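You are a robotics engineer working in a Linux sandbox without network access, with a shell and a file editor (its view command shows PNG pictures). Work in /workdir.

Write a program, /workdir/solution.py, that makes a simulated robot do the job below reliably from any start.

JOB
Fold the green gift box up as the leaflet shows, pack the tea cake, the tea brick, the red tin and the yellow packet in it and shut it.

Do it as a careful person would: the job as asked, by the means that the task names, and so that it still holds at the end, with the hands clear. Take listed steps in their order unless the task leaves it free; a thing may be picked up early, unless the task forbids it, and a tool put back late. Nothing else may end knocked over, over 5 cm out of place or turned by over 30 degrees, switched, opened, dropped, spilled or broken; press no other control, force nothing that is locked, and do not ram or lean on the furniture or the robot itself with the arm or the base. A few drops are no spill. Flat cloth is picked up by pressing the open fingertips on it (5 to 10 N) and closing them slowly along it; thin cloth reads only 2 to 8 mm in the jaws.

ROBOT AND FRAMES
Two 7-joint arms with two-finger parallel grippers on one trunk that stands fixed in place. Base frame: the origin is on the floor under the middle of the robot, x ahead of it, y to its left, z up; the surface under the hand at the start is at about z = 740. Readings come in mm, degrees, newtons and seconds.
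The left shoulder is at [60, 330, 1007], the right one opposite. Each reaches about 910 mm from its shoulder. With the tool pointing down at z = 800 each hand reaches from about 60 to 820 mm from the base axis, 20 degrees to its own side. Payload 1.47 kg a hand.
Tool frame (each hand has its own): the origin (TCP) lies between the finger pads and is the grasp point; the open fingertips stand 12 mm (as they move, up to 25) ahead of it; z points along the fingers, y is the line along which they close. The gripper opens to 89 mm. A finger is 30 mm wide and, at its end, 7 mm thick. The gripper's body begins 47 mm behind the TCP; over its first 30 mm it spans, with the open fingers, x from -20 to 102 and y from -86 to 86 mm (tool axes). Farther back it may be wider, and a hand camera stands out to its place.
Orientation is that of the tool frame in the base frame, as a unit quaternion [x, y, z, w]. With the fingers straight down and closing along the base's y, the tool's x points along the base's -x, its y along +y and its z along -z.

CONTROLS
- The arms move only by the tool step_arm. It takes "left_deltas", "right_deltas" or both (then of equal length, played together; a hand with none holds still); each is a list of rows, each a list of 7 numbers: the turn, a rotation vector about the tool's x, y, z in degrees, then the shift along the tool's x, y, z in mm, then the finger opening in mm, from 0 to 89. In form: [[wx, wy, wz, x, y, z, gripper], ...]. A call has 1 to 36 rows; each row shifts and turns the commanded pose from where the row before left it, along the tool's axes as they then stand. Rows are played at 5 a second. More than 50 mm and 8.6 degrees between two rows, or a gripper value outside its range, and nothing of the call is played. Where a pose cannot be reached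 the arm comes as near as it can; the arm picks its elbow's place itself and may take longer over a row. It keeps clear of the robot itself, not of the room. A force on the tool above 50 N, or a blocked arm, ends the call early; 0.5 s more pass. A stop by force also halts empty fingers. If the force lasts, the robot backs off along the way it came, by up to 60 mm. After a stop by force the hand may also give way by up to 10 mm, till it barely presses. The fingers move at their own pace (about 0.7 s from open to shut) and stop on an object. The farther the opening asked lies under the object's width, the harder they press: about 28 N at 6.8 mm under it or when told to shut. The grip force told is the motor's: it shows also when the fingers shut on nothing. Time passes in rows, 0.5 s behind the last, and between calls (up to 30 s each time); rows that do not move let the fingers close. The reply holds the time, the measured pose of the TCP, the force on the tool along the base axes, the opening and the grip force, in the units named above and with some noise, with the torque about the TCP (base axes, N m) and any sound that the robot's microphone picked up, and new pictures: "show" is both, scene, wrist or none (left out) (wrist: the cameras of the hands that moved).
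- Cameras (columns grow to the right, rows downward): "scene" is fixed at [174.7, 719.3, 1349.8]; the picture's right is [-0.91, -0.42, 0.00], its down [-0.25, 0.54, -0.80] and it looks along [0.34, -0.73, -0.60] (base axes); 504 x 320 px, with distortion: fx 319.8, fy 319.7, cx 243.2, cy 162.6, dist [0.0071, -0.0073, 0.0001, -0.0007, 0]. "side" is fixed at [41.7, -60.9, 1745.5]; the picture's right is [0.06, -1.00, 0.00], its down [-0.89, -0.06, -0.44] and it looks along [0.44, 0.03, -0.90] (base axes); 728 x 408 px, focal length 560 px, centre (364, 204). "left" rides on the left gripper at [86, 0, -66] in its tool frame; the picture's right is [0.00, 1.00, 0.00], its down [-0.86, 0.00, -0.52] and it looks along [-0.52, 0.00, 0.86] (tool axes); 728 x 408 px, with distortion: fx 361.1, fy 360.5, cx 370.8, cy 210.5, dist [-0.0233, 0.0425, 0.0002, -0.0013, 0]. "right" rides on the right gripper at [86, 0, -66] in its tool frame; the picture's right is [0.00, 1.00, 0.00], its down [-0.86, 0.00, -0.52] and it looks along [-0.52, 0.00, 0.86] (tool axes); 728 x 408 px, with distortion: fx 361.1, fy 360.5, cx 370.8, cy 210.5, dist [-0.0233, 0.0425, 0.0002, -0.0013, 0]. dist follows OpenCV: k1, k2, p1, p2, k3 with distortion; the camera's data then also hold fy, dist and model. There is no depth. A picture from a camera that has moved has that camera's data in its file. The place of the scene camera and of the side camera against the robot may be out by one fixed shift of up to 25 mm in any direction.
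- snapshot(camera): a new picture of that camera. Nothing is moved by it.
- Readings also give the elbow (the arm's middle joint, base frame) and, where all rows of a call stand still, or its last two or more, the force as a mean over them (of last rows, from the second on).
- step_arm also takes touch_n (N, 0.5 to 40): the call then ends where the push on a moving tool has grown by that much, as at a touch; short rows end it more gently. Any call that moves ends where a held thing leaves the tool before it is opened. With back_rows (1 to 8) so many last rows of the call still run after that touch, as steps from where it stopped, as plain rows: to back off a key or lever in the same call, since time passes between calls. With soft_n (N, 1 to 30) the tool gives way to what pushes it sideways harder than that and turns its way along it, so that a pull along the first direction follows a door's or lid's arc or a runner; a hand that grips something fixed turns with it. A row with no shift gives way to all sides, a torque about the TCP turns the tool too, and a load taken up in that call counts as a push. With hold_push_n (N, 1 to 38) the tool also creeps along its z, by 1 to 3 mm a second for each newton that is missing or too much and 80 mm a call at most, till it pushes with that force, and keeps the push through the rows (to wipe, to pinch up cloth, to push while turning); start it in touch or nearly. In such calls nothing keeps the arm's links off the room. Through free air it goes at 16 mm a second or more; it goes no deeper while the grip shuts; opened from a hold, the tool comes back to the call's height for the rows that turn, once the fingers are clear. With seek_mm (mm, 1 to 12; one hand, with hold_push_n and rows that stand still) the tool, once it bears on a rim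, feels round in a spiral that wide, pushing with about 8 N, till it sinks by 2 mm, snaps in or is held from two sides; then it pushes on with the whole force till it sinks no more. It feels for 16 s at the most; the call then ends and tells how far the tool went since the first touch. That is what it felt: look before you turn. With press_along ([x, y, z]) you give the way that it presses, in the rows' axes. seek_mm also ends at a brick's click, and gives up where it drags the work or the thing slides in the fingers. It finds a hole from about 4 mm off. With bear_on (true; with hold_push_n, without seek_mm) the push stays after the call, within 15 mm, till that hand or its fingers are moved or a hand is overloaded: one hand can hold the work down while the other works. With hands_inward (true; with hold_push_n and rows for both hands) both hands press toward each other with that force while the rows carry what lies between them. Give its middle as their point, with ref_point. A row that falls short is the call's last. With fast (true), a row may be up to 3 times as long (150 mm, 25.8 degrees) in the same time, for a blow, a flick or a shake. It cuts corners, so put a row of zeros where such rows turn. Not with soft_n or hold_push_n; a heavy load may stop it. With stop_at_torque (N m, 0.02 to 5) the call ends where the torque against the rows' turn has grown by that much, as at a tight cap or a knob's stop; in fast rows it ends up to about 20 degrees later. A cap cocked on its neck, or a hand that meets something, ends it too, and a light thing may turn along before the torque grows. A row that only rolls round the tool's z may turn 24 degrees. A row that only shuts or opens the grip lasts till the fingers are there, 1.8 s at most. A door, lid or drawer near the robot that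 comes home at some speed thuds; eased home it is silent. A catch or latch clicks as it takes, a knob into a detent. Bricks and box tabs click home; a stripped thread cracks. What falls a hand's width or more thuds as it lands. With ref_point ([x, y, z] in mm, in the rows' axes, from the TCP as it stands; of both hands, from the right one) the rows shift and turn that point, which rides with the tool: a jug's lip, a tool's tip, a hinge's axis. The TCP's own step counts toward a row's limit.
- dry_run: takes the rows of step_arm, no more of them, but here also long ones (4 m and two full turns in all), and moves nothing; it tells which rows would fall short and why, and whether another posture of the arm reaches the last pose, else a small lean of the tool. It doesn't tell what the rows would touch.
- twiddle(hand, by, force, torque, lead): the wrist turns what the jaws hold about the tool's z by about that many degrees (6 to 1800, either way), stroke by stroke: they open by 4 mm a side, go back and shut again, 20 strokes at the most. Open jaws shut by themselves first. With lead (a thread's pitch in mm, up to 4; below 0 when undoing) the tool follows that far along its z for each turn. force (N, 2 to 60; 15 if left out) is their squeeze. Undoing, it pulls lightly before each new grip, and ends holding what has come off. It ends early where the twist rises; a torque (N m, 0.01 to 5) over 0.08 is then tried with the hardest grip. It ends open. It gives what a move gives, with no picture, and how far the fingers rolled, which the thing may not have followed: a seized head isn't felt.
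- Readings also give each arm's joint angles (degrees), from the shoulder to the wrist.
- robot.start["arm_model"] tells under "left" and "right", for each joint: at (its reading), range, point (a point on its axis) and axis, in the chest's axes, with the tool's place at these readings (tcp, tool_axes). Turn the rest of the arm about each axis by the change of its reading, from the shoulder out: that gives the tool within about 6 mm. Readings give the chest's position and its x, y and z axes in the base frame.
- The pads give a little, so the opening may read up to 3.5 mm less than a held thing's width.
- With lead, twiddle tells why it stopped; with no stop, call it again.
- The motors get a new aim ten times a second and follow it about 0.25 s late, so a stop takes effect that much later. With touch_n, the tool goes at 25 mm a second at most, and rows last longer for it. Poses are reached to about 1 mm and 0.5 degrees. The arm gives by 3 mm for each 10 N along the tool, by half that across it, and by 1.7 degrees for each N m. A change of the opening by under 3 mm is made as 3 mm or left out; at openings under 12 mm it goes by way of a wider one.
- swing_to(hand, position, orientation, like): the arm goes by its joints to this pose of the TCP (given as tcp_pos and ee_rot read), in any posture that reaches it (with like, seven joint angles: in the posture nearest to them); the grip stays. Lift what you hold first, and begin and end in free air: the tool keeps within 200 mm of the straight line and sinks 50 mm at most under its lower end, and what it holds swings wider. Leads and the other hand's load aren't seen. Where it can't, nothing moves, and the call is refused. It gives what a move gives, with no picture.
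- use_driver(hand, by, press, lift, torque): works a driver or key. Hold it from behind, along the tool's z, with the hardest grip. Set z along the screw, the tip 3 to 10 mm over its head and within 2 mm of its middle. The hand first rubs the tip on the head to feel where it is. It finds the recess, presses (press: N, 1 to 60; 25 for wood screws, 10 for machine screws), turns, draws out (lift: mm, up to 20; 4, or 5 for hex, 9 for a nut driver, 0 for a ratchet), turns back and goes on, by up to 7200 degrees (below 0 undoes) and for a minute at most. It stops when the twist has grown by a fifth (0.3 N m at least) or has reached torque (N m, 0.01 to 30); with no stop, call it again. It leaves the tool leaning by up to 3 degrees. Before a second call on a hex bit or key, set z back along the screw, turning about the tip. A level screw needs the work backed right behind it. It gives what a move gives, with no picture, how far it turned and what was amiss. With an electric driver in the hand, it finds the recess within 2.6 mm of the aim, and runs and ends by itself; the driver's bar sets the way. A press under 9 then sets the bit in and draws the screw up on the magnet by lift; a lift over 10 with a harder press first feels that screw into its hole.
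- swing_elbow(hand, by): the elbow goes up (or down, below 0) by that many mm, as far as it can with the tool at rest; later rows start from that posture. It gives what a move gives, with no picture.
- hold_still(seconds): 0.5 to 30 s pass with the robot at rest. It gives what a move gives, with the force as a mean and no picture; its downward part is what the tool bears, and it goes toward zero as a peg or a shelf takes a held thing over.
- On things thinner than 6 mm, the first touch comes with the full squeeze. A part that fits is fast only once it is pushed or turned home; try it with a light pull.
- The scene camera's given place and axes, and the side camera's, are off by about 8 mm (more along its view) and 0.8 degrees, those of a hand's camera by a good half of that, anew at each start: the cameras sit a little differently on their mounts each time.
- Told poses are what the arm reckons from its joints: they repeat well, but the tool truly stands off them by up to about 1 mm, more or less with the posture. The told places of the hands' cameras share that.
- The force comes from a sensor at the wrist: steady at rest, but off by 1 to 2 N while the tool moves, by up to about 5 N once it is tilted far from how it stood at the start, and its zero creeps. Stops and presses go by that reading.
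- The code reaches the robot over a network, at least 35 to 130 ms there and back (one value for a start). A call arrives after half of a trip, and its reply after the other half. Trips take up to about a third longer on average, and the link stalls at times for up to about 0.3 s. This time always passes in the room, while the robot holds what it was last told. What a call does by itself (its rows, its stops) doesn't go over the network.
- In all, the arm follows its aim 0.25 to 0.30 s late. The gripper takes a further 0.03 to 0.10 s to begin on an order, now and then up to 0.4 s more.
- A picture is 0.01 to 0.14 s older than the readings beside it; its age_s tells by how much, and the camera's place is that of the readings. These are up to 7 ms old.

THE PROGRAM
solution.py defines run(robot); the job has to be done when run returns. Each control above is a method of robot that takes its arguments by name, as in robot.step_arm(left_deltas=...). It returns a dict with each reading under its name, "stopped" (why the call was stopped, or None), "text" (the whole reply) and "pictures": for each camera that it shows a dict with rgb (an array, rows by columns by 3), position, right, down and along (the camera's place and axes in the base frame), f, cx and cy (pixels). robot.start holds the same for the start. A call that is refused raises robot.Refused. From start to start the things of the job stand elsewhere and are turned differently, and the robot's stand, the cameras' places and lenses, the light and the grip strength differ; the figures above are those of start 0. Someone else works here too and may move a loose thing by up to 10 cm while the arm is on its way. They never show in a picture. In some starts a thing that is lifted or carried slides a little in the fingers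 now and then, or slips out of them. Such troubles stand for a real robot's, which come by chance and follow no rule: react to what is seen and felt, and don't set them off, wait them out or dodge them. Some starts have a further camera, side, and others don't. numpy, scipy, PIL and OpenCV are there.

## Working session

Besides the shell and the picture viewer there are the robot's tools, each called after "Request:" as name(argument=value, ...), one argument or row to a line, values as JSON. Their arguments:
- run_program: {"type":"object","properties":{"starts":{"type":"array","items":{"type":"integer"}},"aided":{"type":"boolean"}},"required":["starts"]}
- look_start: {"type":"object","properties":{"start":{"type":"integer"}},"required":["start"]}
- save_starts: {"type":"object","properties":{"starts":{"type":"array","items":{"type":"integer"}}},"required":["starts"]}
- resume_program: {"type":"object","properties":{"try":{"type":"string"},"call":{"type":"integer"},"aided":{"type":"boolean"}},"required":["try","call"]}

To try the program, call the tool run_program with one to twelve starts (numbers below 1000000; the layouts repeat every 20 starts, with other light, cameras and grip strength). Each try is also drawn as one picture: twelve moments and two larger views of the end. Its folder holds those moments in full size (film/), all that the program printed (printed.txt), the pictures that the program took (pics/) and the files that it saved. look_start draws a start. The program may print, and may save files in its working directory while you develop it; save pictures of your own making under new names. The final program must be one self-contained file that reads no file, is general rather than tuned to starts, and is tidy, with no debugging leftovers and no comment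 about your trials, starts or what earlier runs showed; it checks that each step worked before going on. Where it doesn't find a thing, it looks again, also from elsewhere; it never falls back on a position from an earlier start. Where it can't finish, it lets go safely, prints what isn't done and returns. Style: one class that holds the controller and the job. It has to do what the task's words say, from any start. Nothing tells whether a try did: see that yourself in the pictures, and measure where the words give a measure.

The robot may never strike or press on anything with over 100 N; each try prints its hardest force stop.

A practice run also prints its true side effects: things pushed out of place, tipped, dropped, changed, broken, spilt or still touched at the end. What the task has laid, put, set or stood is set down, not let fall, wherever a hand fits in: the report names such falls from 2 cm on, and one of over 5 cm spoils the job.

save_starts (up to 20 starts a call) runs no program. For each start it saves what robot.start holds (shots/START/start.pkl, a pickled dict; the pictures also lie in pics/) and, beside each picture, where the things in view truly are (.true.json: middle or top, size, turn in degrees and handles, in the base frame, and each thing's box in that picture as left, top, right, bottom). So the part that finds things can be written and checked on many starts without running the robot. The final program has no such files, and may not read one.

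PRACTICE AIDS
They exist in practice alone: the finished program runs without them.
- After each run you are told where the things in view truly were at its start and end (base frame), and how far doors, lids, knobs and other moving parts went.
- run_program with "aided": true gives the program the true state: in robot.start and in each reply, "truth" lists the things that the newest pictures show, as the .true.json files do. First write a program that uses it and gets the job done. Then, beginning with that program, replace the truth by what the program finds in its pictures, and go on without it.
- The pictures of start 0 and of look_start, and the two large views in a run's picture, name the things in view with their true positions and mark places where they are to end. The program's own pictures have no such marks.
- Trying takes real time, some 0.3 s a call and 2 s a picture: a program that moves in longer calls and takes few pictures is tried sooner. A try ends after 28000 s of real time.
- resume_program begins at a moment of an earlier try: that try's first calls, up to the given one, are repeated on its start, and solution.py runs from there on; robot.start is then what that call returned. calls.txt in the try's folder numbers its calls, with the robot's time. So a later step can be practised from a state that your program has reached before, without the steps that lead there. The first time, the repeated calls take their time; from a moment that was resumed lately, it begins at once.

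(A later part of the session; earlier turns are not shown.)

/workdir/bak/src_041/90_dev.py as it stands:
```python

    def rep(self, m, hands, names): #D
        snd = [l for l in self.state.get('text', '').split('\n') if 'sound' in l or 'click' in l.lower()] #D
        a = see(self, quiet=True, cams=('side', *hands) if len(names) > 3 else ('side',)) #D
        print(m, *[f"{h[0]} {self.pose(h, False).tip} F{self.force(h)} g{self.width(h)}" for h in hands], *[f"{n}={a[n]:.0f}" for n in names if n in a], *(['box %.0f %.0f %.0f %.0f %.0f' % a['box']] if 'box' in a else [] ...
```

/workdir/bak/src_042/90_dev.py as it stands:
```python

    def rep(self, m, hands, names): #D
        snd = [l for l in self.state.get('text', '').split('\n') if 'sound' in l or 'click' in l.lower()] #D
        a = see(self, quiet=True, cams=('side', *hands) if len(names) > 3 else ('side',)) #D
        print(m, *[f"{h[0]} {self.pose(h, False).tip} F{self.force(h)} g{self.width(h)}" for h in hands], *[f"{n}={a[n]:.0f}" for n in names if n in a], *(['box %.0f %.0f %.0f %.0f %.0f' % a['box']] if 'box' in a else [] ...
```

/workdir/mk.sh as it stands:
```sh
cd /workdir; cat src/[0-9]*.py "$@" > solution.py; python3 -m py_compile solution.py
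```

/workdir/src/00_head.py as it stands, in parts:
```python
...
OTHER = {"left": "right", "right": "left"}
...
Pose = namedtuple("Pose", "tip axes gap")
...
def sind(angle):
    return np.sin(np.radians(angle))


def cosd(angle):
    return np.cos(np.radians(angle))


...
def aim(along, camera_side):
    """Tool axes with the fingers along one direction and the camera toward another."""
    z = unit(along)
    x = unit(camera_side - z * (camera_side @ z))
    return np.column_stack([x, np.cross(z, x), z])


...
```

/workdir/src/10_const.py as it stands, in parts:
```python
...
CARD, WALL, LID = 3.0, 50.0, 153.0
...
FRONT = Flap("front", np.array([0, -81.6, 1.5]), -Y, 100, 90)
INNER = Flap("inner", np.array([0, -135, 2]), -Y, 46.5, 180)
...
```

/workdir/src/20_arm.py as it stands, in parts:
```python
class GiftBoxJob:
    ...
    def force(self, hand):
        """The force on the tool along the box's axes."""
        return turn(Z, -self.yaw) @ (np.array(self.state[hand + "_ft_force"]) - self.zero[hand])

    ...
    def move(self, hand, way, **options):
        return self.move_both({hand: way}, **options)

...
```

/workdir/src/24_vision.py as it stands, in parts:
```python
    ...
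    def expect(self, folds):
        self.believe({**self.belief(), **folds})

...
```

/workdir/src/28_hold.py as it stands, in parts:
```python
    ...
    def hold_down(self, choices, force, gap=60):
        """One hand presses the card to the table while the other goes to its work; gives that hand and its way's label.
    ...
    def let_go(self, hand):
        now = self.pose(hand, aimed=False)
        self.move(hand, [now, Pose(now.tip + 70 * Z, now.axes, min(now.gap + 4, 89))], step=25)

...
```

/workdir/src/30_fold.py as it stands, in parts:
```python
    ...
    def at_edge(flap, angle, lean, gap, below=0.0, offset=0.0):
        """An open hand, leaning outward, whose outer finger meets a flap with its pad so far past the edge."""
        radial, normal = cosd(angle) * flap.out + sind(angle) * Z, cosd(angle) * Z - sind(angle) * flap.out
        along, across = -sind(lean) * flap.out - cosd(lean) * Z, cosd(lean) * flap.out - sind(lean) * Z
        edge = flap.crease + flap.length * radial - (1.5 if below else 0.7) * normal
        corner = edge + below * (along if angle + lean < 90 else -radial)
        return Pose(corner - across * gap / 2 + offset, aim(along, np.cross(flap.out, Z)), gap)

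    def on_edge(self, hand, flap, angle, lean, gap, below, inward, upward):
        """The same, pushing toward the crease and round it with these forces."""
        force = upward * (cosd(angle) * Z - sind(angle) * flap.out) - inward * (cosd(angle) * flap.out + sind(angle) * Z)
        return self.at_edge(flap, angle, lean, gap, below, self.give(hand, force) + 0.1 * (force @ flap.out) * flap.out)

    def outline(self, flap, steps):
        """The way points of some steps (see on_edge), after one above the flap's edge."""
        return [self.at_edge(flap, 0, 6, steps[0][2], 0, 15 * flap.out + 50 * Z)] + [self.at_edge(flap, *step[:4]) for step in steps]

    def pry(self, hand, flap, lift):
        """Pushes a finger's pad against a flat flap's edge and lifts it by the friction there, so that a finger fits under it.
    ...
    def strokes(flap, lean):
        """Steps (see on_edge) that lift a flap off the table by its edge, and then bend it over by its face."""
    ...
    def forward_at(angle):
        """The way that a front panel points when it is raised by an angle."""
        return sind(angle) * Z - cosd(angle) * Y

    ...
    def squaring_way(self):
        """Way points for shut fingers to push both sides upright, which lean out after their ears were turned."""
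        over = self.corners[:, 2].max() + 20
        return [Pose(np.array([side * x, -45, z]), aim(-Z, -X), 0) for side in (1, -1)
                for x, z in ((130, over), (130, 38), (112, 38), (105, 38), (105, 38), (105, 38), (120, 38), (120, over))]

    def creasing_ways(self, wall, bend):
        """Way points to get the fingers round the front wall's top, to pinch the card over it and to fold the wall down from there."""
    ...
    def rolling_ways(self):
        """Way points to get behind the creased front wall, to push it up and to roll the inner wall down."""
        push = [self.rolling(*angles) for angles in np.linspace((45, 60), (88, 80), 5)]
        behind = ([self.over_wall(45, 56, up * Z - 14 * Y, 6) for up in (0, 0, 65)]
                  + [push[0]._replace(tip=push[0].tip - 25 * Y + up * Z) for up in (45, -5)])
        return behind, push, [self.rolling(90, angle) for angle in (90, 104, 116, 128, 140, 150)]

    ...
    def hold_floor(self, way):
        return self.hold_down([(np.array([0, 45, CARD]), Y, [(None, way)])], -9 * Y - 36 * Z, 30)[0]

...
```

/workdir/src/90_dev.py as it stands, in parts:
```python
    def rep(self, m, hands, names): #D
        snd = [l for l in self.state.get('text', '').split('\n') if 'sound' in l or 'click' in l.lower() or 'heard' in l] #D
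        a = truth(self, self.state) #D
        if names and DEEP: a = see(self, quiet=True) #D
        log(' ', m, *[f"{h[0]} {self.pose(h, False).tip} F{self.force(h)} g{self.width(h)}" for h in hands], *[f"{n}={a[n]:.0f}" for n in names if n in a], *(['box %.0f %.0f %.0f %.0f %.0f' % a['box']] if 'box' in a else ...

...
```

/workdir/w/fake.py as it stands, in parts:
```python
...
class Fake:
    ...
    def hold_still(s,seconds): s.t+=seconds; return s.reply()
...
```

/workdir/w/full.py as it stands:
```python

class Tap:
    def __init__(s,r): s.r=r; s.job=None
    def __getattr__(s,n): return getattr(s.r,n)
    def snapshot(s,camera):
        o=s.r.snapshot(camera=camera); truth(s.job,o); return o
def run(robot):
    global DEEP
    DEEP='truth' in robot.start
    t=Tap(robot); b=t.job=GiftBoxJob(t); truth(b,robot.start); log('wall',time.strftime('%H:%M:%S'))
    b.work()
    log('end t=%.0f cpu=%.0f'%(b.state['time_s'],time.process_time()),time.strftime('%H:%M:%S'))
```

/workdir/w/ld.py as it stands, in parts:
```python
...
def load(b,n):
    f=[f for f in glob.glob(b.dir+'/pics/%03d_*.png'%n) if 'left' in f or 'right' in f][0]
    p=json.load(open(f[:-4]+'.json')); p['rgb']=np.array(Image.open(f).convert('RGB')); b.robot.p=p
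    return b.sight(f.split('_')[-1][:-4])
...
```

```bash
cd /workdir/w; cat > ../src/95_exp.py <<'E'

    def roll2(self, wall, bend, lean, reach=None): #D
        lengths = (47.1, 6.7, reach or np.interp(bend, [80, 110, 150], [24, 34, 43]), 4.5) #D
        pad = FRONT.crease - 3 * (Y + Z) + sum(length * self.forward_at(wall + angle) for length, angle in zip(lengths, (0, min(0.8 * bend, 97), bend, bend - 90))) #D
        across, inward = cosd(lean) * Y + sind(lean) * Z, self.forward_at(wall + 90) #D
        gap = ((pad - FRONT.crease) @ inward + CARD / 2) / (across @ inward) #D
        return Pose(pad - gap / 2 * across, aim(sind(lean) * Y - cosd(lean) * Z, -X), gap) #D

    def exp2(self, path): #D
        names = ['front', 'top', 'inner', 'right side', 'left side', 'right front ear', 'left front ear'] #D
        lift = [(angle, lean, 56, 0, push, 2 * (angle > 0)) for angle, lean, push in ((0, 3.7, 18), (6, -1, 20), (14, -1, 22), (25, 4, 22), (35, 9, 20), (45, 15, 20), (56, 22, 20))] #D
        square, pried = self.squaring_way(), self.outline(INNER, lift) #D
        (pinch, crease), (behind, push, roll) = self.creasing_ways(0, 0), self.rolling_ways() #D
        hand = self.hold_floor(square + pried + pinch + crease + behind + push + [self.roll2(*p) for p in path]) #D
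        self.move(hand, square + pried[:1], step=25) #D
        self.pry(hand, INNER, lift) #D
        self.move(hand, pinch, step=8) #D
        self.move(hand, crease, step=5) #D
        self.move(hand, behind, step=20) #D
        self.move(hand, push[:2], step=10) #D
        self.rep('up', [hand], names) #D
        for p in path: #D
            self.move(hand, [self.roll2(*p)], step=4); self.rep(str(p), [hand], names) #D
            if np.linalg.norm(self.force(hand)) > 12: break #D
E
sed -i 's/for n in names if n in a\], /for n in names if n in a], /; s/\*\[f"{n}={a\[n\]:.0f}" for n in names/*[f"{"".join(w[0] for w in n.split()) if " " in n else n}={a[n]:.0f}" for n in names/' ../src/90_dev.py; python3 --version
python3 res.py 057.46 471 "b.exp2([(58,75,15),(60,90,25),(62,104,25),(70,102,25),(78,98,25),(86,94,25),(90,92,25),(90,98,22),(90,104,20),(90,110,16),(90,116,12),(90,124,8),(90,132,4),(90,140,0),(90,150,0)])"
```

```text
Python 3.13.15
057_start46 call 210
```

Request:
resume_program(
  try="057_start46",
  call=210,
  aided=true,
)

```text
start 46: the program ran to its end; ended at 539 s after 43 calls; force stops 0; side effects: gift box is still touched; gift box front is still touched; gift box inner is still touched; picture: runs/060_start46/film.png
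truly, at the start (base frame, mm): green gift box middle [349.0, 91.0, 741.0], turned -165.0 degrees; tea cake middle [471.0, 429.0, 750.0], turned -97.0 degrees; green gift box inside top [349.0, 89.0, 743.0], turned -165.0 degrees; tea brick middle [277.0, -245.0, 749.0], turned 121.0 degrees; red tin middle [351.0, 355.0, 750.0], turned -97.0 degrees; yellow packet middle [303.0, -339.0, 750.0], turned -128.0 degrees; green gift box lid middle [403.0, -107.0, 741.0], turned to 0.0 degrees (shut 90.0, open 0.0); green gift box left lid wing middle [500.0, -84.0, 741.0], turned to 0.0 degrees (shut 90.0, open 0.0); green gift box lid flap middle [427.0, -199.0, 741.0], turned to 0.0 degrees (shut 90.0, open 0.0); green gift box back wall middle [376.0, -11.0, 741.0], turned to -0.0 degrees (shut 90.0, open 0.0); green gift box left back ear middle [482.0, 19.0, 741.0], turned to 0.0 degrees (shut 90.0, open 0.0); green gift box right lid wing middle [307.0, -136.0, 741.0], turned to 0.0 degrees (shut 90.0, open 0.0); green gift box right back ear middle [270.0, -39.0, 741.0], turned to 0.0 degrees (shut 90.0, open 0.0); green gift box left front ear middle [427.0, 223.0, 741.0], turned to -0.0 degrees (shut 90.0, open 0.0); green gift box left side middle [455.0, 120.0, 741.0], turned to 0.0 degrees (shut 90.0, open 0.0); green gift box front wall middle [322.0, 193.0, 741.0], turned to -0.0 degrees (shut 90.0, open 0.0)
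truly, at the end (base frame, mm): green gift box middle [422.0, 50.0, 741.0], turned -164.0 degrees; tea cake middle [471.0, 429.0, 750.0], turned -97.0 degrees; green gift box inside top [422.0, 48.0, 743.0], turned -164.0 degrees; tea brick middle [277.0, -245.0, 749.0], turned 121.0 degrees; red tin middle [351.0, 355.0, 750.0], turned -97.0 degrees; yellow packet middle [303.0, -339.0, 750.0], turned -128.0 degrees; green gift box wall top middle [401.0, 124.0, 790.0], turned to 56.9 degrees (shut 90.0, open 0.0); green gift box inner wall middle [408.0, 100.0, 789.0], turned to 38.6 degrees (shut 90.0, open 0.0); green gift box front wall middle [400.0, 128.0, 765.0], turned to 91.3 degrees (shut 90.0, open 0.0); green gift box back wall middle [450.0, -52.0, 741.0], turned to 0.4 degrees (shut 90.0, open 0.0); green gift box right back ear middle [383.0, -42.0, 767.0], turned to 89.7 degrees (shut 90.0, open 0.0); green gift box left back ear middle [503.0, -8.0, 767.0], turned to 91.9 degrees (shut 90.0, open 0.0); green gift box left front ear middle [461.0, 134.0, 767.0], turned to 104.3 degrees (shut 90.0, open 0.0); green gift box right front ear middle [344.0, 103.0, 768.0], turned to 102.5 degrees (shut 90.0, open 0.0); green gift box right side middle [336.0, 26.0, 765.0], turned to 84.7 degrees (shut 90.0, open 0.0); green gift box left side middle [507.0, 74.0, 765.0], turned to 84.9 degrees (shut 90.0, open 0.0)
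truly, parts that move: green gift box lid turns from 90 (shut) to 0 (open) degrees: 0 at the start, -0.2 to 0 on the way, -0.2 at the end; green gift box left lid wing turns from 90 (shut) to 0 (open) degrees: 0 at the start, 0 to 0.2 on the way, 0.2 at the end; green gift box lid flap turns from 90 (shut) to 0 (open) degrees: 0 at the start, 0 to 0 on the way, 0 at the end; green gift box back wall turns from 90 (shut) to 0 (open) degrees: -0 at the start, -0 to 0.4 on the way, 0.4 at the end; green gift box left back ear turns from 90 (shut) to 0 (open) degrees: 0 at the start, 0 to 92 on the way, 91.9 at the end; green gift box right lid wing turns from 90 (shut) to 0 (open) degrees: 0 at the start, 0 to 0.2 on the way, 0.2 at the end; green gift box right back ear turns from 90 (shut) to 0 (open) degrees: 0 at the start, 0 to 90.4 on the way, 89.7 at the end; green gift box left front ear turns from 90 (shut) to 0 (open) degrees: -0 at the start, -0 to 106.1 on the way, 104.3 at the end
wall 09:00:46
pair 26 ('right', 22, 23, 42, 0, 1, 0)
  hover mis 0.003 vs truth 0.9 -0.3 0.2 vs last 0.2 -1.3 -0.0
  press r [ 0.7 43.4  9.6] F[ 0.2  7.9 35.4] g31.5 box 422 49 741 -165 0
  hover mis 0.008 vs truth 1.9 0.9 0.6 vs last 1.2 1.0 0.4
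  preload l [  -0.1 -151.2    2.6] F[ -2.1 -13.6   1.2] g58.8 box 422 49 741 -165 0
  preload l [   0.  -150.9    2.4] F[ -2.  -14.7   2. ] g59.1 box 422 49 741 -165 0
  first l [   1.2 -129.6   49. ] F[-1.6 -1.5  1.4] g56.7 inner=42 front=8 top=10 box 422 49 741 -164 0
   laden [-0.1 -2.2  0.1] [-0.  -0.1  0. ]
  up l [   0.6 -127.7   67.3] F[-0.  -0.8  0.4] g55.6 front=56 top=52 inner=21 rs=84 ls=83 rfe=88 lfe=89 box 422 50 741 -164 0
  (58, 75, 15) l [   0.1 -105.1   61.8] F[ 0.2 -0.7  0.1] g26.2 front=58 top=56 inner=22 rs=84 ls=83 rfe=88 lfe=89 box 422 50 741 -164 0
  (60, 90, 25) l [  0.9 -95.3  55.6] F[-0.6 -1.1  1.1] g31.1 front=63 top=62 inner=24 rs=84 ls=83 rfe=88 lfe=89 box 422 50 741 -164 0
  (62, 104, 25) l [  0.1 -86.9  49.1] F[ 0.2 -0.9  2.2] g36.4 front=70 top=70 inner=27 rs=84 ls=83 rfe=88 lfe=89 box 422 50 741 -164 0
  (70, 102, 25) l [  0.5 -79.4  47. ] F[ 0.7 -1.2  2.6] g36.4 front=76 top=70 inner=27 rs=84 ls=83 rfe=92 lfe=96 box 422 50 741 -164 0
  (78, 98, 25) l [ -0.1 -74.1  46.7] F[-0.5 -1.5  1.4] g36.4 front=80 top=68 inner=27 rs=84 ls=83 rfe=94 lfe=99 box 422 50 741 -164 0
  (86, 94, 25) l [  0.4 -68.4  45.2] F[-0.7 -2.   2.6] g35.7 front=88 top=64 inner=28 rs=84 ls=84 rfe=101 lfe=104 box 422 50 741 -164 0
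  (90, 92, 25) l [  0.5 -66.3  44.6] F[-0.6 -4.2  5.7] g36.4 front=91 top=62 inner=28 rs=84 ls=84 rfe=104 lfe=106 box 422 50 741 -164 0
  (90, 98, 22) l [  0.6 -65.1  42.6] F[ 2.3 -8.1  9.9] g38.5 front=91 top=57 inner=39 rs=85 ls=85 rfe=102 lfe=104 box 422 50 741 -164 0
end t=539 cpu=4 09:02:09
```

```bash
cd /workdir; cut -c1-200 runs/060*/printed.txt
```

```text
wall 09:00:46
pair 26 ('right', 22, 23, 42, 0, 1, 0)
  hover mis 0.003 vs truth 0.9 -0.3 0.2 vs last 0.2 -1.3 -0.0
  press r [ 0.7 43.4  9.6] F[ 0.2  7.9 35.4] g31.5 box 422 49 741 -165 0
  hover mis 0.008 vs truth 1.9 0.9 0.6 vs last 1.2 1.0 0.4
  preload l [  -0.1 -151.2    2.6] F[ -2.1 -13.6   1.2] g58.8 box 422 49 741 -165 0
  preload l [   0.  -150.9    2.4] F[ -2.  -14.7   2. ] g59.1 box 422 49 741 -165 0
  first l [   1.2 -129.6   49. ] F[-1.6 -1.5  1.4] g56.7 inner=42 front=8 top=10 box 422 49 741 -164 0
   laden [-0.1 -2.2  0.1] [-0.  -0.1  0. ]
  up l [   0.6 -127.7   67.3] F[-0.  -0.8  0.4] g55.6 front=56 top=52 inner=21 rs=84 ls=83 rfe=88 lfe=89 box 422 50 741 -164 0
  (58, 75, 15) l [   0.1 -105.1   61.8] F[ 0.2 -0.7  0.1] g26.2 front=58 top=56 inner=22 rs=84 ls=83 rfe=88 lfe=89 box 422 50 741 -164 0
  (60, 90, 25) l [  0.9 -95.3  55.6] F[-0.6 -1.1  1.1] g31.1 front=63 top=62 inner=24 rs=84 ls=83 rfe=88 lfe=89 box 422 50 741 -164 0
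  (62, 104, 25) l [  0.1 -86.9  49.1] F[ 0.2 -0.9  2.2] g36.4 front=70 top=70 inner=27 rs=84 ls=83 rfe=88 lfe=89 box 422 50 741 -164 0
  (70, 102, 25) l [  0.5 -79.4  47. ] F[ 0.7 -1.2  2.6] g36.4 front=76 top=70 inner=27 rs=84 ls=83 rfe=92 lfe=96 box 422 50 741 -164 0
  (78, 98, 25) l [ -0.1 -74.1  46.7] F[-0.5 -1.5  1.4] g36.4 front=80 top=68 inner=27 rs=84 ls=83 rfe=94 lfe=99 box 422 50 741 -164 0
  (86, 94, 25) l [  0.4 -68.4  45.2] F[-0.7 -2.   2.6] g35.7 front=88 top=64 inner=28 rs=84 ls=84 rfe=101 lfe=104 box 422 50 741 -164 0
  (90, 92, 25) l [  0.5 -66.3  44.6] F[-0.6 -4.2  5.7] g36.4 front=91 top=62 inner=28 rs=84 ls=84 rfe=104 lfe=106 box 422 50 741 -164 0
  (90, 98, 22) l [  0.6 -65.1  42.6] F[ 2.3 -8.1  9.9] g38.5 front=91 top=57 inner=39 rs=85 ls=85 rfe=102 lfe=104 box 422 50 741 -164 0
end t=539 cpu=4 09:02:09
```

```bash
cd /workdir/w; cat > ../src/95_exp.py <<'E'

    def exp3(self, flap, trials): #D
        def ways(offset): #D
            shifted = flap._replace(crease=flap.crease + offset) #D
            return [((shifted, lean), self.outline(shifted, sum(self.strokes(shifted, lean), []))) for lean in (16, 5, 27)] #D
        middle, along = np.array([*flap.crease[:2], CARD]), np.cross(flap.out, Z) #D
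        hand, (flap, lean) = self.hold_down([(middle - 115 * flap.out, -flap.out, ways(0))] + [(middle - 98 * flap.out + 44 * way, way, ways(-24 * way)) for way in (along, -along)], 9 * flap.out - 38 * Z) #D
        lift, bend = self.strokes(flap, lean) #D
        s = flap.name.split()[0]; names = [flap.name, s + ' front ear', s + ' back ear'] #D
        flap = self.pry(hand, flap, lift) #D
        self.move(hand, [self.at_edge(flap, *bend[0][:4], 10 * flap.out)], step=10) #D
        self.move(hand, [self.on_edge(hand, flap, *step) for step in bend[:-5]], step=6, swing=4) #D
        for force, wait in trials: #D
            self.move(hand, [self.at_edge(flap, a, lean, 17, 8) for a in (100, 115, 130, 138)], step=6) #D
            self.move(hand, [self.on_edge(hand, flap, 144, lean, 17, 8, 0, force)] * 2, step=2) #D
            self.rep('over %d' % force, [hand], names) #D
            self.state = self.robot.hold_still(seconds=wait) #D
            self.rep('   held %d' % wait, [hand], names) #D
            self.move(hand, [self.at_edge(flap, a, lean, 17, 8) for a in (138, 125, 110, 95, 82, 75)], step=4) #D
            self.rep('      rest', [hand], names) #D
        self.move(hand, [self.at_edge(flap, 66, 8, 30, 10, up * Z) for up in (0, 40)], step=12) #D
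        self.let_go(OTHER[hand]) #D
        self.expect({flap.name: 83}) #D
E
python3 res.py 057.46 193 "b.exp3(SIDES[0],[(6,1),(6,8),(6,30),(12,2),(20,2),(20,20),(30,2)]); b.look(['right side'],['right front ear'],['right back ear']); b.exp3(SIDES[1],[(20,2),(20,8)]); b.look(['left side'],['left front ear'],['left back ear'])"
```

```text
057_start46 call 96
```

Request:
resume_program(
  try="057_start46",
  call=96,
  aided=true,
)

```text
start 46: the program ran to its end; ended at 464 s after 128 calls; force stops 0; side effects: none; picture: runs/061_start46/film.png
truly, at the start (base frame, mm): green gift box middle [349.0, 91.0, 741.0], turned -165.0 degrees; tea cake middle [471.0, 429.0, 750.0], turned -97.0 degrees; green gift box inside top [349.0, 89.0, 743.0], turned -165.0 degrees; tea brick middle [277.0, -245.0, 749.0], turned 121.0 degrees; red tin middle [351.0, 355.0, 750.0], turned -97.0 degrees; yellow packet middle [303.0, -339.0, 750.0], turned -128.0 degrees; green gift box lid middle [403.0, -107.0, 741.0], turned to 0.0 degrees (shut 90.0, open 0.0); green gift box left lid wing middle [500.0, -84.0, 741.0], turned to 0.0 degrees (shut 90.0, open 0.0); green gift box lid flap middle [427.0, -199.0, 741.0], turned to 0.0 degrees (shut 90.0, open 0.0); green gift box back wall middle [376.0, -11.0, 741.0], turned to -0.0 degrees (shut 90.0, open 0.0); green gift box left back ear middle [482.0, 19.0, 741.0], turned to 0.0 degrees (shut 90.0, open 0.0); green gift box right lid wing middle [307.0, -136.0, 741.0], turned to 0.0 degrees (shut 90.0, open 0.0); green gift box right back ear middle [270.0, -39.0, 741.0], turned to 0.0 degrees (shut 90.0, open 0.0); green gift box left front ear middle [427.0, 223.0, 741.0], turned to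 -0.0 degrees (shut 90.0, open 0.0); green gift box left side middle [455.0, 120.0, 741.0], turned to 0.0 degrees (shut 90.0, open 0.0); green gift box front wall middle [322.0, 193.0, 741.0], turned to -0.0 degrees (shut 90.0, open 0.0)
truly, at the end (base frame, mm): green gift box middle [422.0, 46.0, 741.0], turned -165.0 degrees; tea cake middle [471.0, 429.0, 750.0], turned -97.0 degrees; green gift box inside top [423.0, 45.0, 743.0], turned -165.0 degrees; tea brick middle [277.0, -245.0, 749.0], turned 121.0 degrees; red tin middle [351.0, 355.0, 750.0], turned -97.0 degrees; yellow packet middle [303.0, -339.0, 750.0], turned -128.0 degrees; green gift box left front ear middle [496.0, 170.0, 767.0], turned to -40.9 degrees (shut 90.0, open 0.0); green gift box right back ear middle [354.0, -78.0, 765.0], turned to -28.0 degrees (shut 90.0, open 0.0); green gift box right front ear middle [299.0, 120.0, 765.0], turned to -28.0 degrees (shut 90.0, open 0.0); green gift box left side middle [504.0, 69.0, 765.0], turned to 94.9 degrees (shut 90.0, open 0.0); green gift box front wall middle [394.0, 148.0, 742.0], turned to 0.1 degrees (shut 90.0, open 0.0); green gift box right lid wing middle [381.0, -181.0, 742.0], turned to 0.2 degrees (shut 90.0, open 0.0); green gift box wall top middle [387.0, 174.0, 742.0], turned to -0.0 degrees (shut 90.0, open 0.0); green gift box right side middle [339.0, 23.0, 765.0], turned to 91.2 degrees (shut 90.0, open 0.0); green gift box inner wall middle [380.0, 199.0, 742.0], turned to -0.0 degrees (shut 90.0, open 0.0); green gift box lid middle [477.0, -152.0, 742.0], turned to -0.2 degrees (shut 90.0, open 0.0)
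truly, parts that move: green gift box lid turns from 90 (shut) to 0 (open) degrees: 0 at the start, -0.2 to 0 on the way, -0.2 at the end; green gift box left lid wing turns from 90 (shut) to 0 (open) degrees: 0 at the start, 0 to 0.3 on the way, 0.3 at the end; green gift box lid flap turns from 90 (shut) to 0 (open) degrees: 0 at the start, 0 to 0.5 on the way, 0.4 at the end; green gift box back wall turns from 90 (shut) to 0 (open) degrees: -0 at the start, -0 to 0.2 on the way, 0.1 at the end; green gift box left back ear turns from 90 (shut) to 0 (open) degrees: 0 at the start, -72.5 to 0.3 on the way, -40.9 at the end; green gift box right lid wing turns from 90 (shut) to 0 (open) degrees: 0 at the start, 0 to 0.2 on the way, 0.2 at the end; green gift box right back ear turns from 90 (shut) to 0 (open) degrees: 0 at the start, -57.4 to 0.1 on the way, -28 at the end; green gift box left front ear turns from 90 (shut) to 0 (open) degrees: -0 at the start, -72.6 to -0 on the way, -40.9 at the end
65 0
        rest r [88.5  0.1 42.2] F[ 0.1  0.4 -0.3] g16.4 rs=87 rfe=-12 rbe=-12 box 422 47 741 -165 0
  over 20 r [44.3 -0.2 26.6] F[ 8.4 -2.   9. ] g17.5 rs=148 rfe=-32 rbe=-32 box 422 47 741 -165 0
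     held 2 r [44.1 -0.1 25.6] F[ 7.  -2.7  7. ] g17.5 rs=149 rfe=-39 rbe=-39 box 422 47 741 -165 0
        rest r [89.2 -0.4 42. ] F[-0.1  0.5 -0.1] g16.4 rs=88 rfe=-17 rbe=-17 box 422 47 741 -165 0
  over 20 r [44.5  0.1 26.4] F[ 6.6 -3.1  7.5] g17.1 rs=148 rfe=-34 rbe=-34 box 422 47 741 -165 0
     held 20 r [44.   0.3 25.8] F[ 5.8 -3.1  6.5] g17.1 rs=149 rfe=-40 rbe=-39 box 422 46 741 -165 0
        rest r [89.8 -0.1 42.1] F[-0.   0.3 -0.1] g16.4 rs=89 rfe=-21 rbe=-21 box 422 46 741 -165 0
  over 30 r [43.1  1.3 23.9] F[ 5.6 -4.6  8.9] g17.1 rs=152 rfe=-49 rbe=-49 box 422 46 741 -165 0
     held 2 r [41.9  2.  22.8] F[ 4.1 -3.8  6.8] g16.8 rs=154 rfe=-57 rbe=-57 box 422 46 741 -165 0
        rest r [90.1  0.2 42. ] F[ 0.1  0.5 -0.2] g16.4 rs=91 rfe=-28 rbe=-28 box 422 46 741 -165 0
  look mis 0.003 vs truth 0.8 1.0 0.1 vs last -0.3 -1.5 0.2 rs=90/91 rfe=-29/-28 rbe=-26/-28
pair 25 ('left', 24, 24, 33, 0, 1, 2)
  hover mis 0.009 vs truth -0.4 1.0 0.2 vs last -1.1 0.1 0.1
  press l [27. -3.  8.] F[ 6.5 -0.7 35.5] g64.8 box 422 46 741 -165 0
  hover mis 0.008 vs truth -0.3 0.7 -0.2 vs last -1.0 -0.2 -0.3
  preload r [-103.4   -0.8    2. ] F[-8.2  2.3  7.7] g58.1 box 422 46 741 -165 0
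  preload r [-102.7   -0.8    1.8] F[-14.3   0.6   5. ] g58.8 box 422 46 741 -165 0
  first r [-86.3  -0.7  38.5] F[-14.5   0.1   9.3] g62.6 ls=45 box 422 46 741 -165 0
   laden [-14.8  -0.1   8.9] [ 0.1 -0.   0.1]
  over 20 r [-43.5   0.8  26.8] F[-10.    0.1  14.1] g17.5 ls=149 lfe=-36 lbe=-36 box 422 46 741 -165 0
     held 2 r [-40.6   0.7  21.9] F[-8.6 -0.8  7.2] g17.8 ls=158 lfe=-69 lbe=-69 box 422 46 741 -165 0
        rest r [-86.6   0.9  42.6] F[-0.3 -1.1  0.3] g17.1 ls=89 lfe=-34 lbe=-34 box 422 46 741 -165 0
  over 20 r [-39.5   0.7  21.8] F[-8.8 -0.2  7.9] g17.8 ls=159 lfe=-71 lbe=-71 box 422 46 741 -165 0
     held 8 r [-39.3   0.7  21.6] F[-8.6 -0.4  7.7] g17.8 ls=159 lfe=-73 lbe=-72 box 422 46 741 -165 0
        rest r [-85.5   1.2  42.1] F[-0.3 -1.1  0.3] g17.1 ls=95 lfe=-41 lbe=-41 box 422 46 741 -165 0
CUT [] stopped in row 4 (left hand): the held thing left the tool; the commanded pose is now the measured one
  look mis 0.003 vs truth 1.2 0.7 0.2 vs last 0.4 -0.3 0.1 rs=90/91 ls=95/95 rfe=-28/-28 lfe=-40/-41 rbe=-26/-28 lbe=-41/-41
end t=464 cpu=23 09:09:34
```

```bash
cd /workdir; cut -c1-200 runs/061*/printed.txt | head -30
```

```text
wall 09:05:26
pair 25 ('left', 23, 24, 27, 0, 1, 0)
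  hover mis 0.005 vs truth -2.4 0.6 0.2 vs last -3.4 0.1 0.3
  press l [-25.6  -1.1   7.5] F[-6.8 -3.6 38.6] g65.5 box 422 48 741 -165 0
  hover mis 0.008 vs truth 1.8 -1.9 0.2 vs last 0.8 -2.4 0.2
  preload r [104.7  -0.6   2.4] F[13.7 -3.8  1.6] g58.4 box 422 48 741 -165 0
  preload r [104.4  -0.5   2.2] F[15.4 -3.7  2.7] g58.8 box 422 48 741 -165 0
  first r [88.6  0.3 40. ] F[12.3 -1.4  6.6] g61.9 rs=45 box 423 47 741 -165 0
   laden [12.3 -1.4  6.6] [-0.1  0.1  0. ]
  over 6 r [47.5 -0.4 28.4] F[8.3 1.8 6.6] g17.5 rs=142 rfe=-16 rbe=-16 box 423 47 741 -165 0
     held 1 r [47.2 -0.5 28.1] F[7.6 1.5 5.8] g17.5 rs=143 rfe=-18 rbe=-18 box 423 47 741 -165 0
        rest r [88.5 -0.9 41.4] F[0.1 0.5 0. ] g16.4 rs=80 rfe=-5 rbe=-5 box 423 47 741 -165 0
  over 6 r [46.3 -0.3 28.8] F[7.  0.6 7. ] g17.5 rs=143 rfe=-18 rbe=-18 box 423 47 741 -165 0
     held 8 r [46.3 -0.2 28.1] F[6.1 0.2 5.9] g17.1 rs=144 rfe=-23 rbe=-23 box 423 47 741 -165 0
        rest r [88.6 -0.8 41. ] F[-0.   0.3 -0.1] g16.4 rs=86 rfe=-10 rbe=-10 box 423 47 741 -165 0
  over 6 r [46.5 -0.3 28.7] F[5.8 0.5 5.6] g17.1 rs=144 rfe=-20 rbe=-20 box 422 47 741 -165 0
     held 30 r [46.2 -0.1 28.6] F[5.7 0.7 5.4] g17.1 rs=144 rfe=-22 rbe=-22 box 422 47 741 -165 0
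        rest r [88.5  0.2 41.7] F[-0.2  0.6 -0.2] g16.4 rs=86 rfe=-10 rbe=-10 box 422 47 741 -165 0
  over 12 r [45.6  0.  27.7] F[7.3 0.  7.9] g17.5 rs=146 rfe=-25 rbe=-25 box 422 47 741 -165 0
     held 2 r [45.1  0.1 27.2] F[ 6.5 -0.2  7. ] g17.1 rs=147 rfe=-28 rbe=-28 box 422 47 741 -165 0
        rest r [88.5  0.1 42.2] F[ 0.1  0.4 -0.3] g16.4 rs=87 rfe=-12 rbe=-12 box 422 47 741 -165 0
  over 20 r [44.3 -0.2 26.6] F[ 8.4 -2.   9. ] g17.5 rs=148 rfe=-32 rbe=-32 box 422 47 741 -165 0
     held 2 r [44.1 -0.1 25.6] F[ 7.  -2.7  7. ] g17.5 rs=149 rfe=-39 rbe=-39 box 422 47 741 -165 0
        rest r [89.2 -0.4 42. ] F[-0.1  0.5 -0.1] g16.4 rs=88 rfe=-17 rbe=-17 box 422 47 741 -165 0
  over 20 r [44.5  0.1 26.4] F[ 6.6 -3.1  7.5] g17.1 rs=148 rfe=-34 rbe=-34 box 422 47 741 -165 0
     held 20 r [44.   0.3 25.8] F[ 5.8 -3.1  6.5] g17.1 rs=149 rfe=-40 rbe=-39 box 422 46 741 -165 0
        rest r [89.8 -0.1 42.1] F[-0.   0.3 -0.1] g16.4 rs=89 rfe=-21 rbe=-21 box 422 46 741 -165 0
  over 30 r [43.1  1.3 23.9] F[ 5.6 -4.6  8.9] g17.1 rs=152 rfe=-49 rbe=-49 box 422 46 741 -165 0
     held 2 r [41.9  2.  22.8] F[ 4.1 -3.8  6.8] g16.8 rs=154 rfe=-57 rbe=-57 box 422 46 741 -165 0
        rest r [90.1  0.2 42. ] F[ 0.1  0.5 -0.2] g16.4 rs=91 rfe=-28 rbe=-28 box 422 46 741 -165 0
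```

```bash
cd /workdir; sed -n 1,45p runs/057_start46/printed.txt | cut -c1-170; sed -n 50,78p runs/057_start46/calls.txt | cut -c1-150; cd w; python3 - <<'E'
import pickle
for t in ('0093.1','0125.8','0164.1','0193.3'):
    d=pickle.load(open(f'../runs/057_start46/state_{t}.pkl','rb')); print(t,{k:(round(v[0],2),v[1],v[2]) for k,v in d['teas'].items()})
E
```

```text
wall 08:19:21
calibrate 0.0016 0.0014
  tea cake 0.83 [472. 430.] 
  tea brick 0.38 [ 276. -246.] -60
  red tin 0.77 [352. 358.] 
  yellow packet 0.79 [ 304. -340.] -42
survey 740.3 198 Match(score=0.8953804969787598, spot=array([666,  92]), heading=-4.0) {'left': array([ 2.5,  0.8, -1.1, -0.4,  0.1, -0.1]), 'right': array([-1.5,  1.8, -
  look mis 0.002 vs truth 0.4 0.9 -0.1 vs last 0.4 0.9 -0.1
  tea cake 0.84 [472. 430.] 
  tea brick 0.44 [ 276. -248.] -60
  red tin 0.86 [352. 358.] 
  yellow packet 0.63 [ 302. -340.] -42
== raise the right side t=93 cpu=40
== make room t=93 cpu=41
slide (75, -60, 0)
pair 31 ('left', 24, 25, 79, 0, 0, 0)
  hover mis 0.004 vs truth -0.7 1.8 -0.2 vs last -0.7 1.8 -0.2
  press l [ 24.8 -27.7   2.7] F[ 0.6 -1.4  9.6] g60.9
  hover mis 0.001 vs truth 1.5 -1.2 -0.3 vs last 1.5 -1.2 -0.3
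  press r [ 24.5 197.8   2.9] F[1.1 0.6 9.8] g60.9
  slid l [-31.1  48.2   1.4] F[ 3.6 -2.8 10.9] g61.6 r [-31.5 273.7   2.6] F[ 3.4 -2.3  9.7] g60.9
  look mis 0.002 vs truth -12.2 30.4 -0.1 vs last -12.2 30.4 -0.1
  tea cake 0.72 [472. 432.] 
  tea brick 0.61 [ 314. -128.] 0
  red tin 0.72 [350. 356.] 
  yellow packet 0.71 [ 304. -340.] -34
== make room t=126 cpu=47
slide (15, -30, 0)
  tea brick 0.64 [260. -59.] 0
  tea brick 0.24 [203.  12.] 88
  tea brick 0.60 [1020. -354.] -28
Trouble while trying to make room: no arm reaches the place for the next step.
  look mis 0.002 vs truth 0.3 -0.3 -0.1 vs last 0.3 -0.3 -0.1
  tea cake 0.78 [472. 432.] 
  red tin 0.72 [350. 356.] 
  yellow packet 0.73 [ 304. -340.] -34
== make room t=164 cpu=57
slide (15, -30, 0)
pair 31 ('left', 24, 25, 79, 0, 0, 0)
  hover mis 0.003 vs truth -0.8 2.2 -0.2 vs last -0.8 2.2 -0.2
  press l [ 24.4 -27.    2.5] F[ 1.5 -0.9 11.5] g61.2
  hover mis 0.002 vs truth 0.7 -1.0 -0.3 vs last 0.7 -1.0 -0.3
  press r [ 23.9 198.1   2.8] F[ 1.4  1.2 10.7] g60.9
  slid l [18.5  3.6  2. ] F[ 2.1 -4.6 11.7] g61.9 r [ 18.  227.4   2.4] F[ 1.9 -3.   8.1] g60.9
  look mis 0.002 vs truth -4.9 16.8 0.1 vs last -4.9 16.8 0.1
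50 125.8 s step_arm
51 125.9 s snapshot
52 126.0 s snapshot
53 132.8 s swing_to
54 135.0 s swing_to
55 136.5 s step_arm
56 136.6 s snapshot
57 138.2 s step_arm
58 139.4 s swing_to
59 141.0 s step_arm
60 141.0 s snapshot
61 143.7 s step_arm
62 146.3 s swing_to
63 147.8 s step_arm
64 147.9 s snapshot
65 150.5 s step_arm
66 153.3 s swing_to
67 154.7 s step_arm
68 157.4 s swing_to
69 158.8 s step_arm
70 158.8 s snapshot
71 158.9 s snapshot
72 162.6 s step_arm
73 164.1 s step_arm
74 164.1 s snapshot
75 164.2 s snapshot
76 169.8 s swing_to
77 171.3 s step_arm
78 171.4 s snapshot
0093.1 {'tea cake': (0.83, array([472., 430.]), 0.0), 'tea brick': (0.38, array([ 276., -246.]), 120.0), 'red tin': (0.77, array([352., 358.]), 0.0), 'yellow packet': (0.79, array([ 304., -340.]), 48.0)}
0125.8 {'tea cake': (0.83, array([472., 430.]), 0.0), 'tea brick': (0.61, array([ 314., -128.]), 0.0), 'red tin': (0.77, array([352., 358.]), 0.0), 'yellow packet': (0.79, array([ 304., -340.]), 48.0)}
0164.1 {'tea cake': (0.83, array([472., 430.]), 0.0), 'red tin': (0.77, array([352., 358.]), 0.0), 'yellow packet': (0.79, array([ 304., -340.]), 48.0), 'tea brick': (0.6, array([1020., -354.]), 152.0)}
0193.3 {'tea cake': (0.83, array([472., 430.]), 0.0), 'red tin': (0.77, array([352., 358.]), 0.0), 'yellow packet': (0.79, array([ 304., -340.]), 48.0), 'tea brick': (0.6, array([1020., -354.]), 152.0)}
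```

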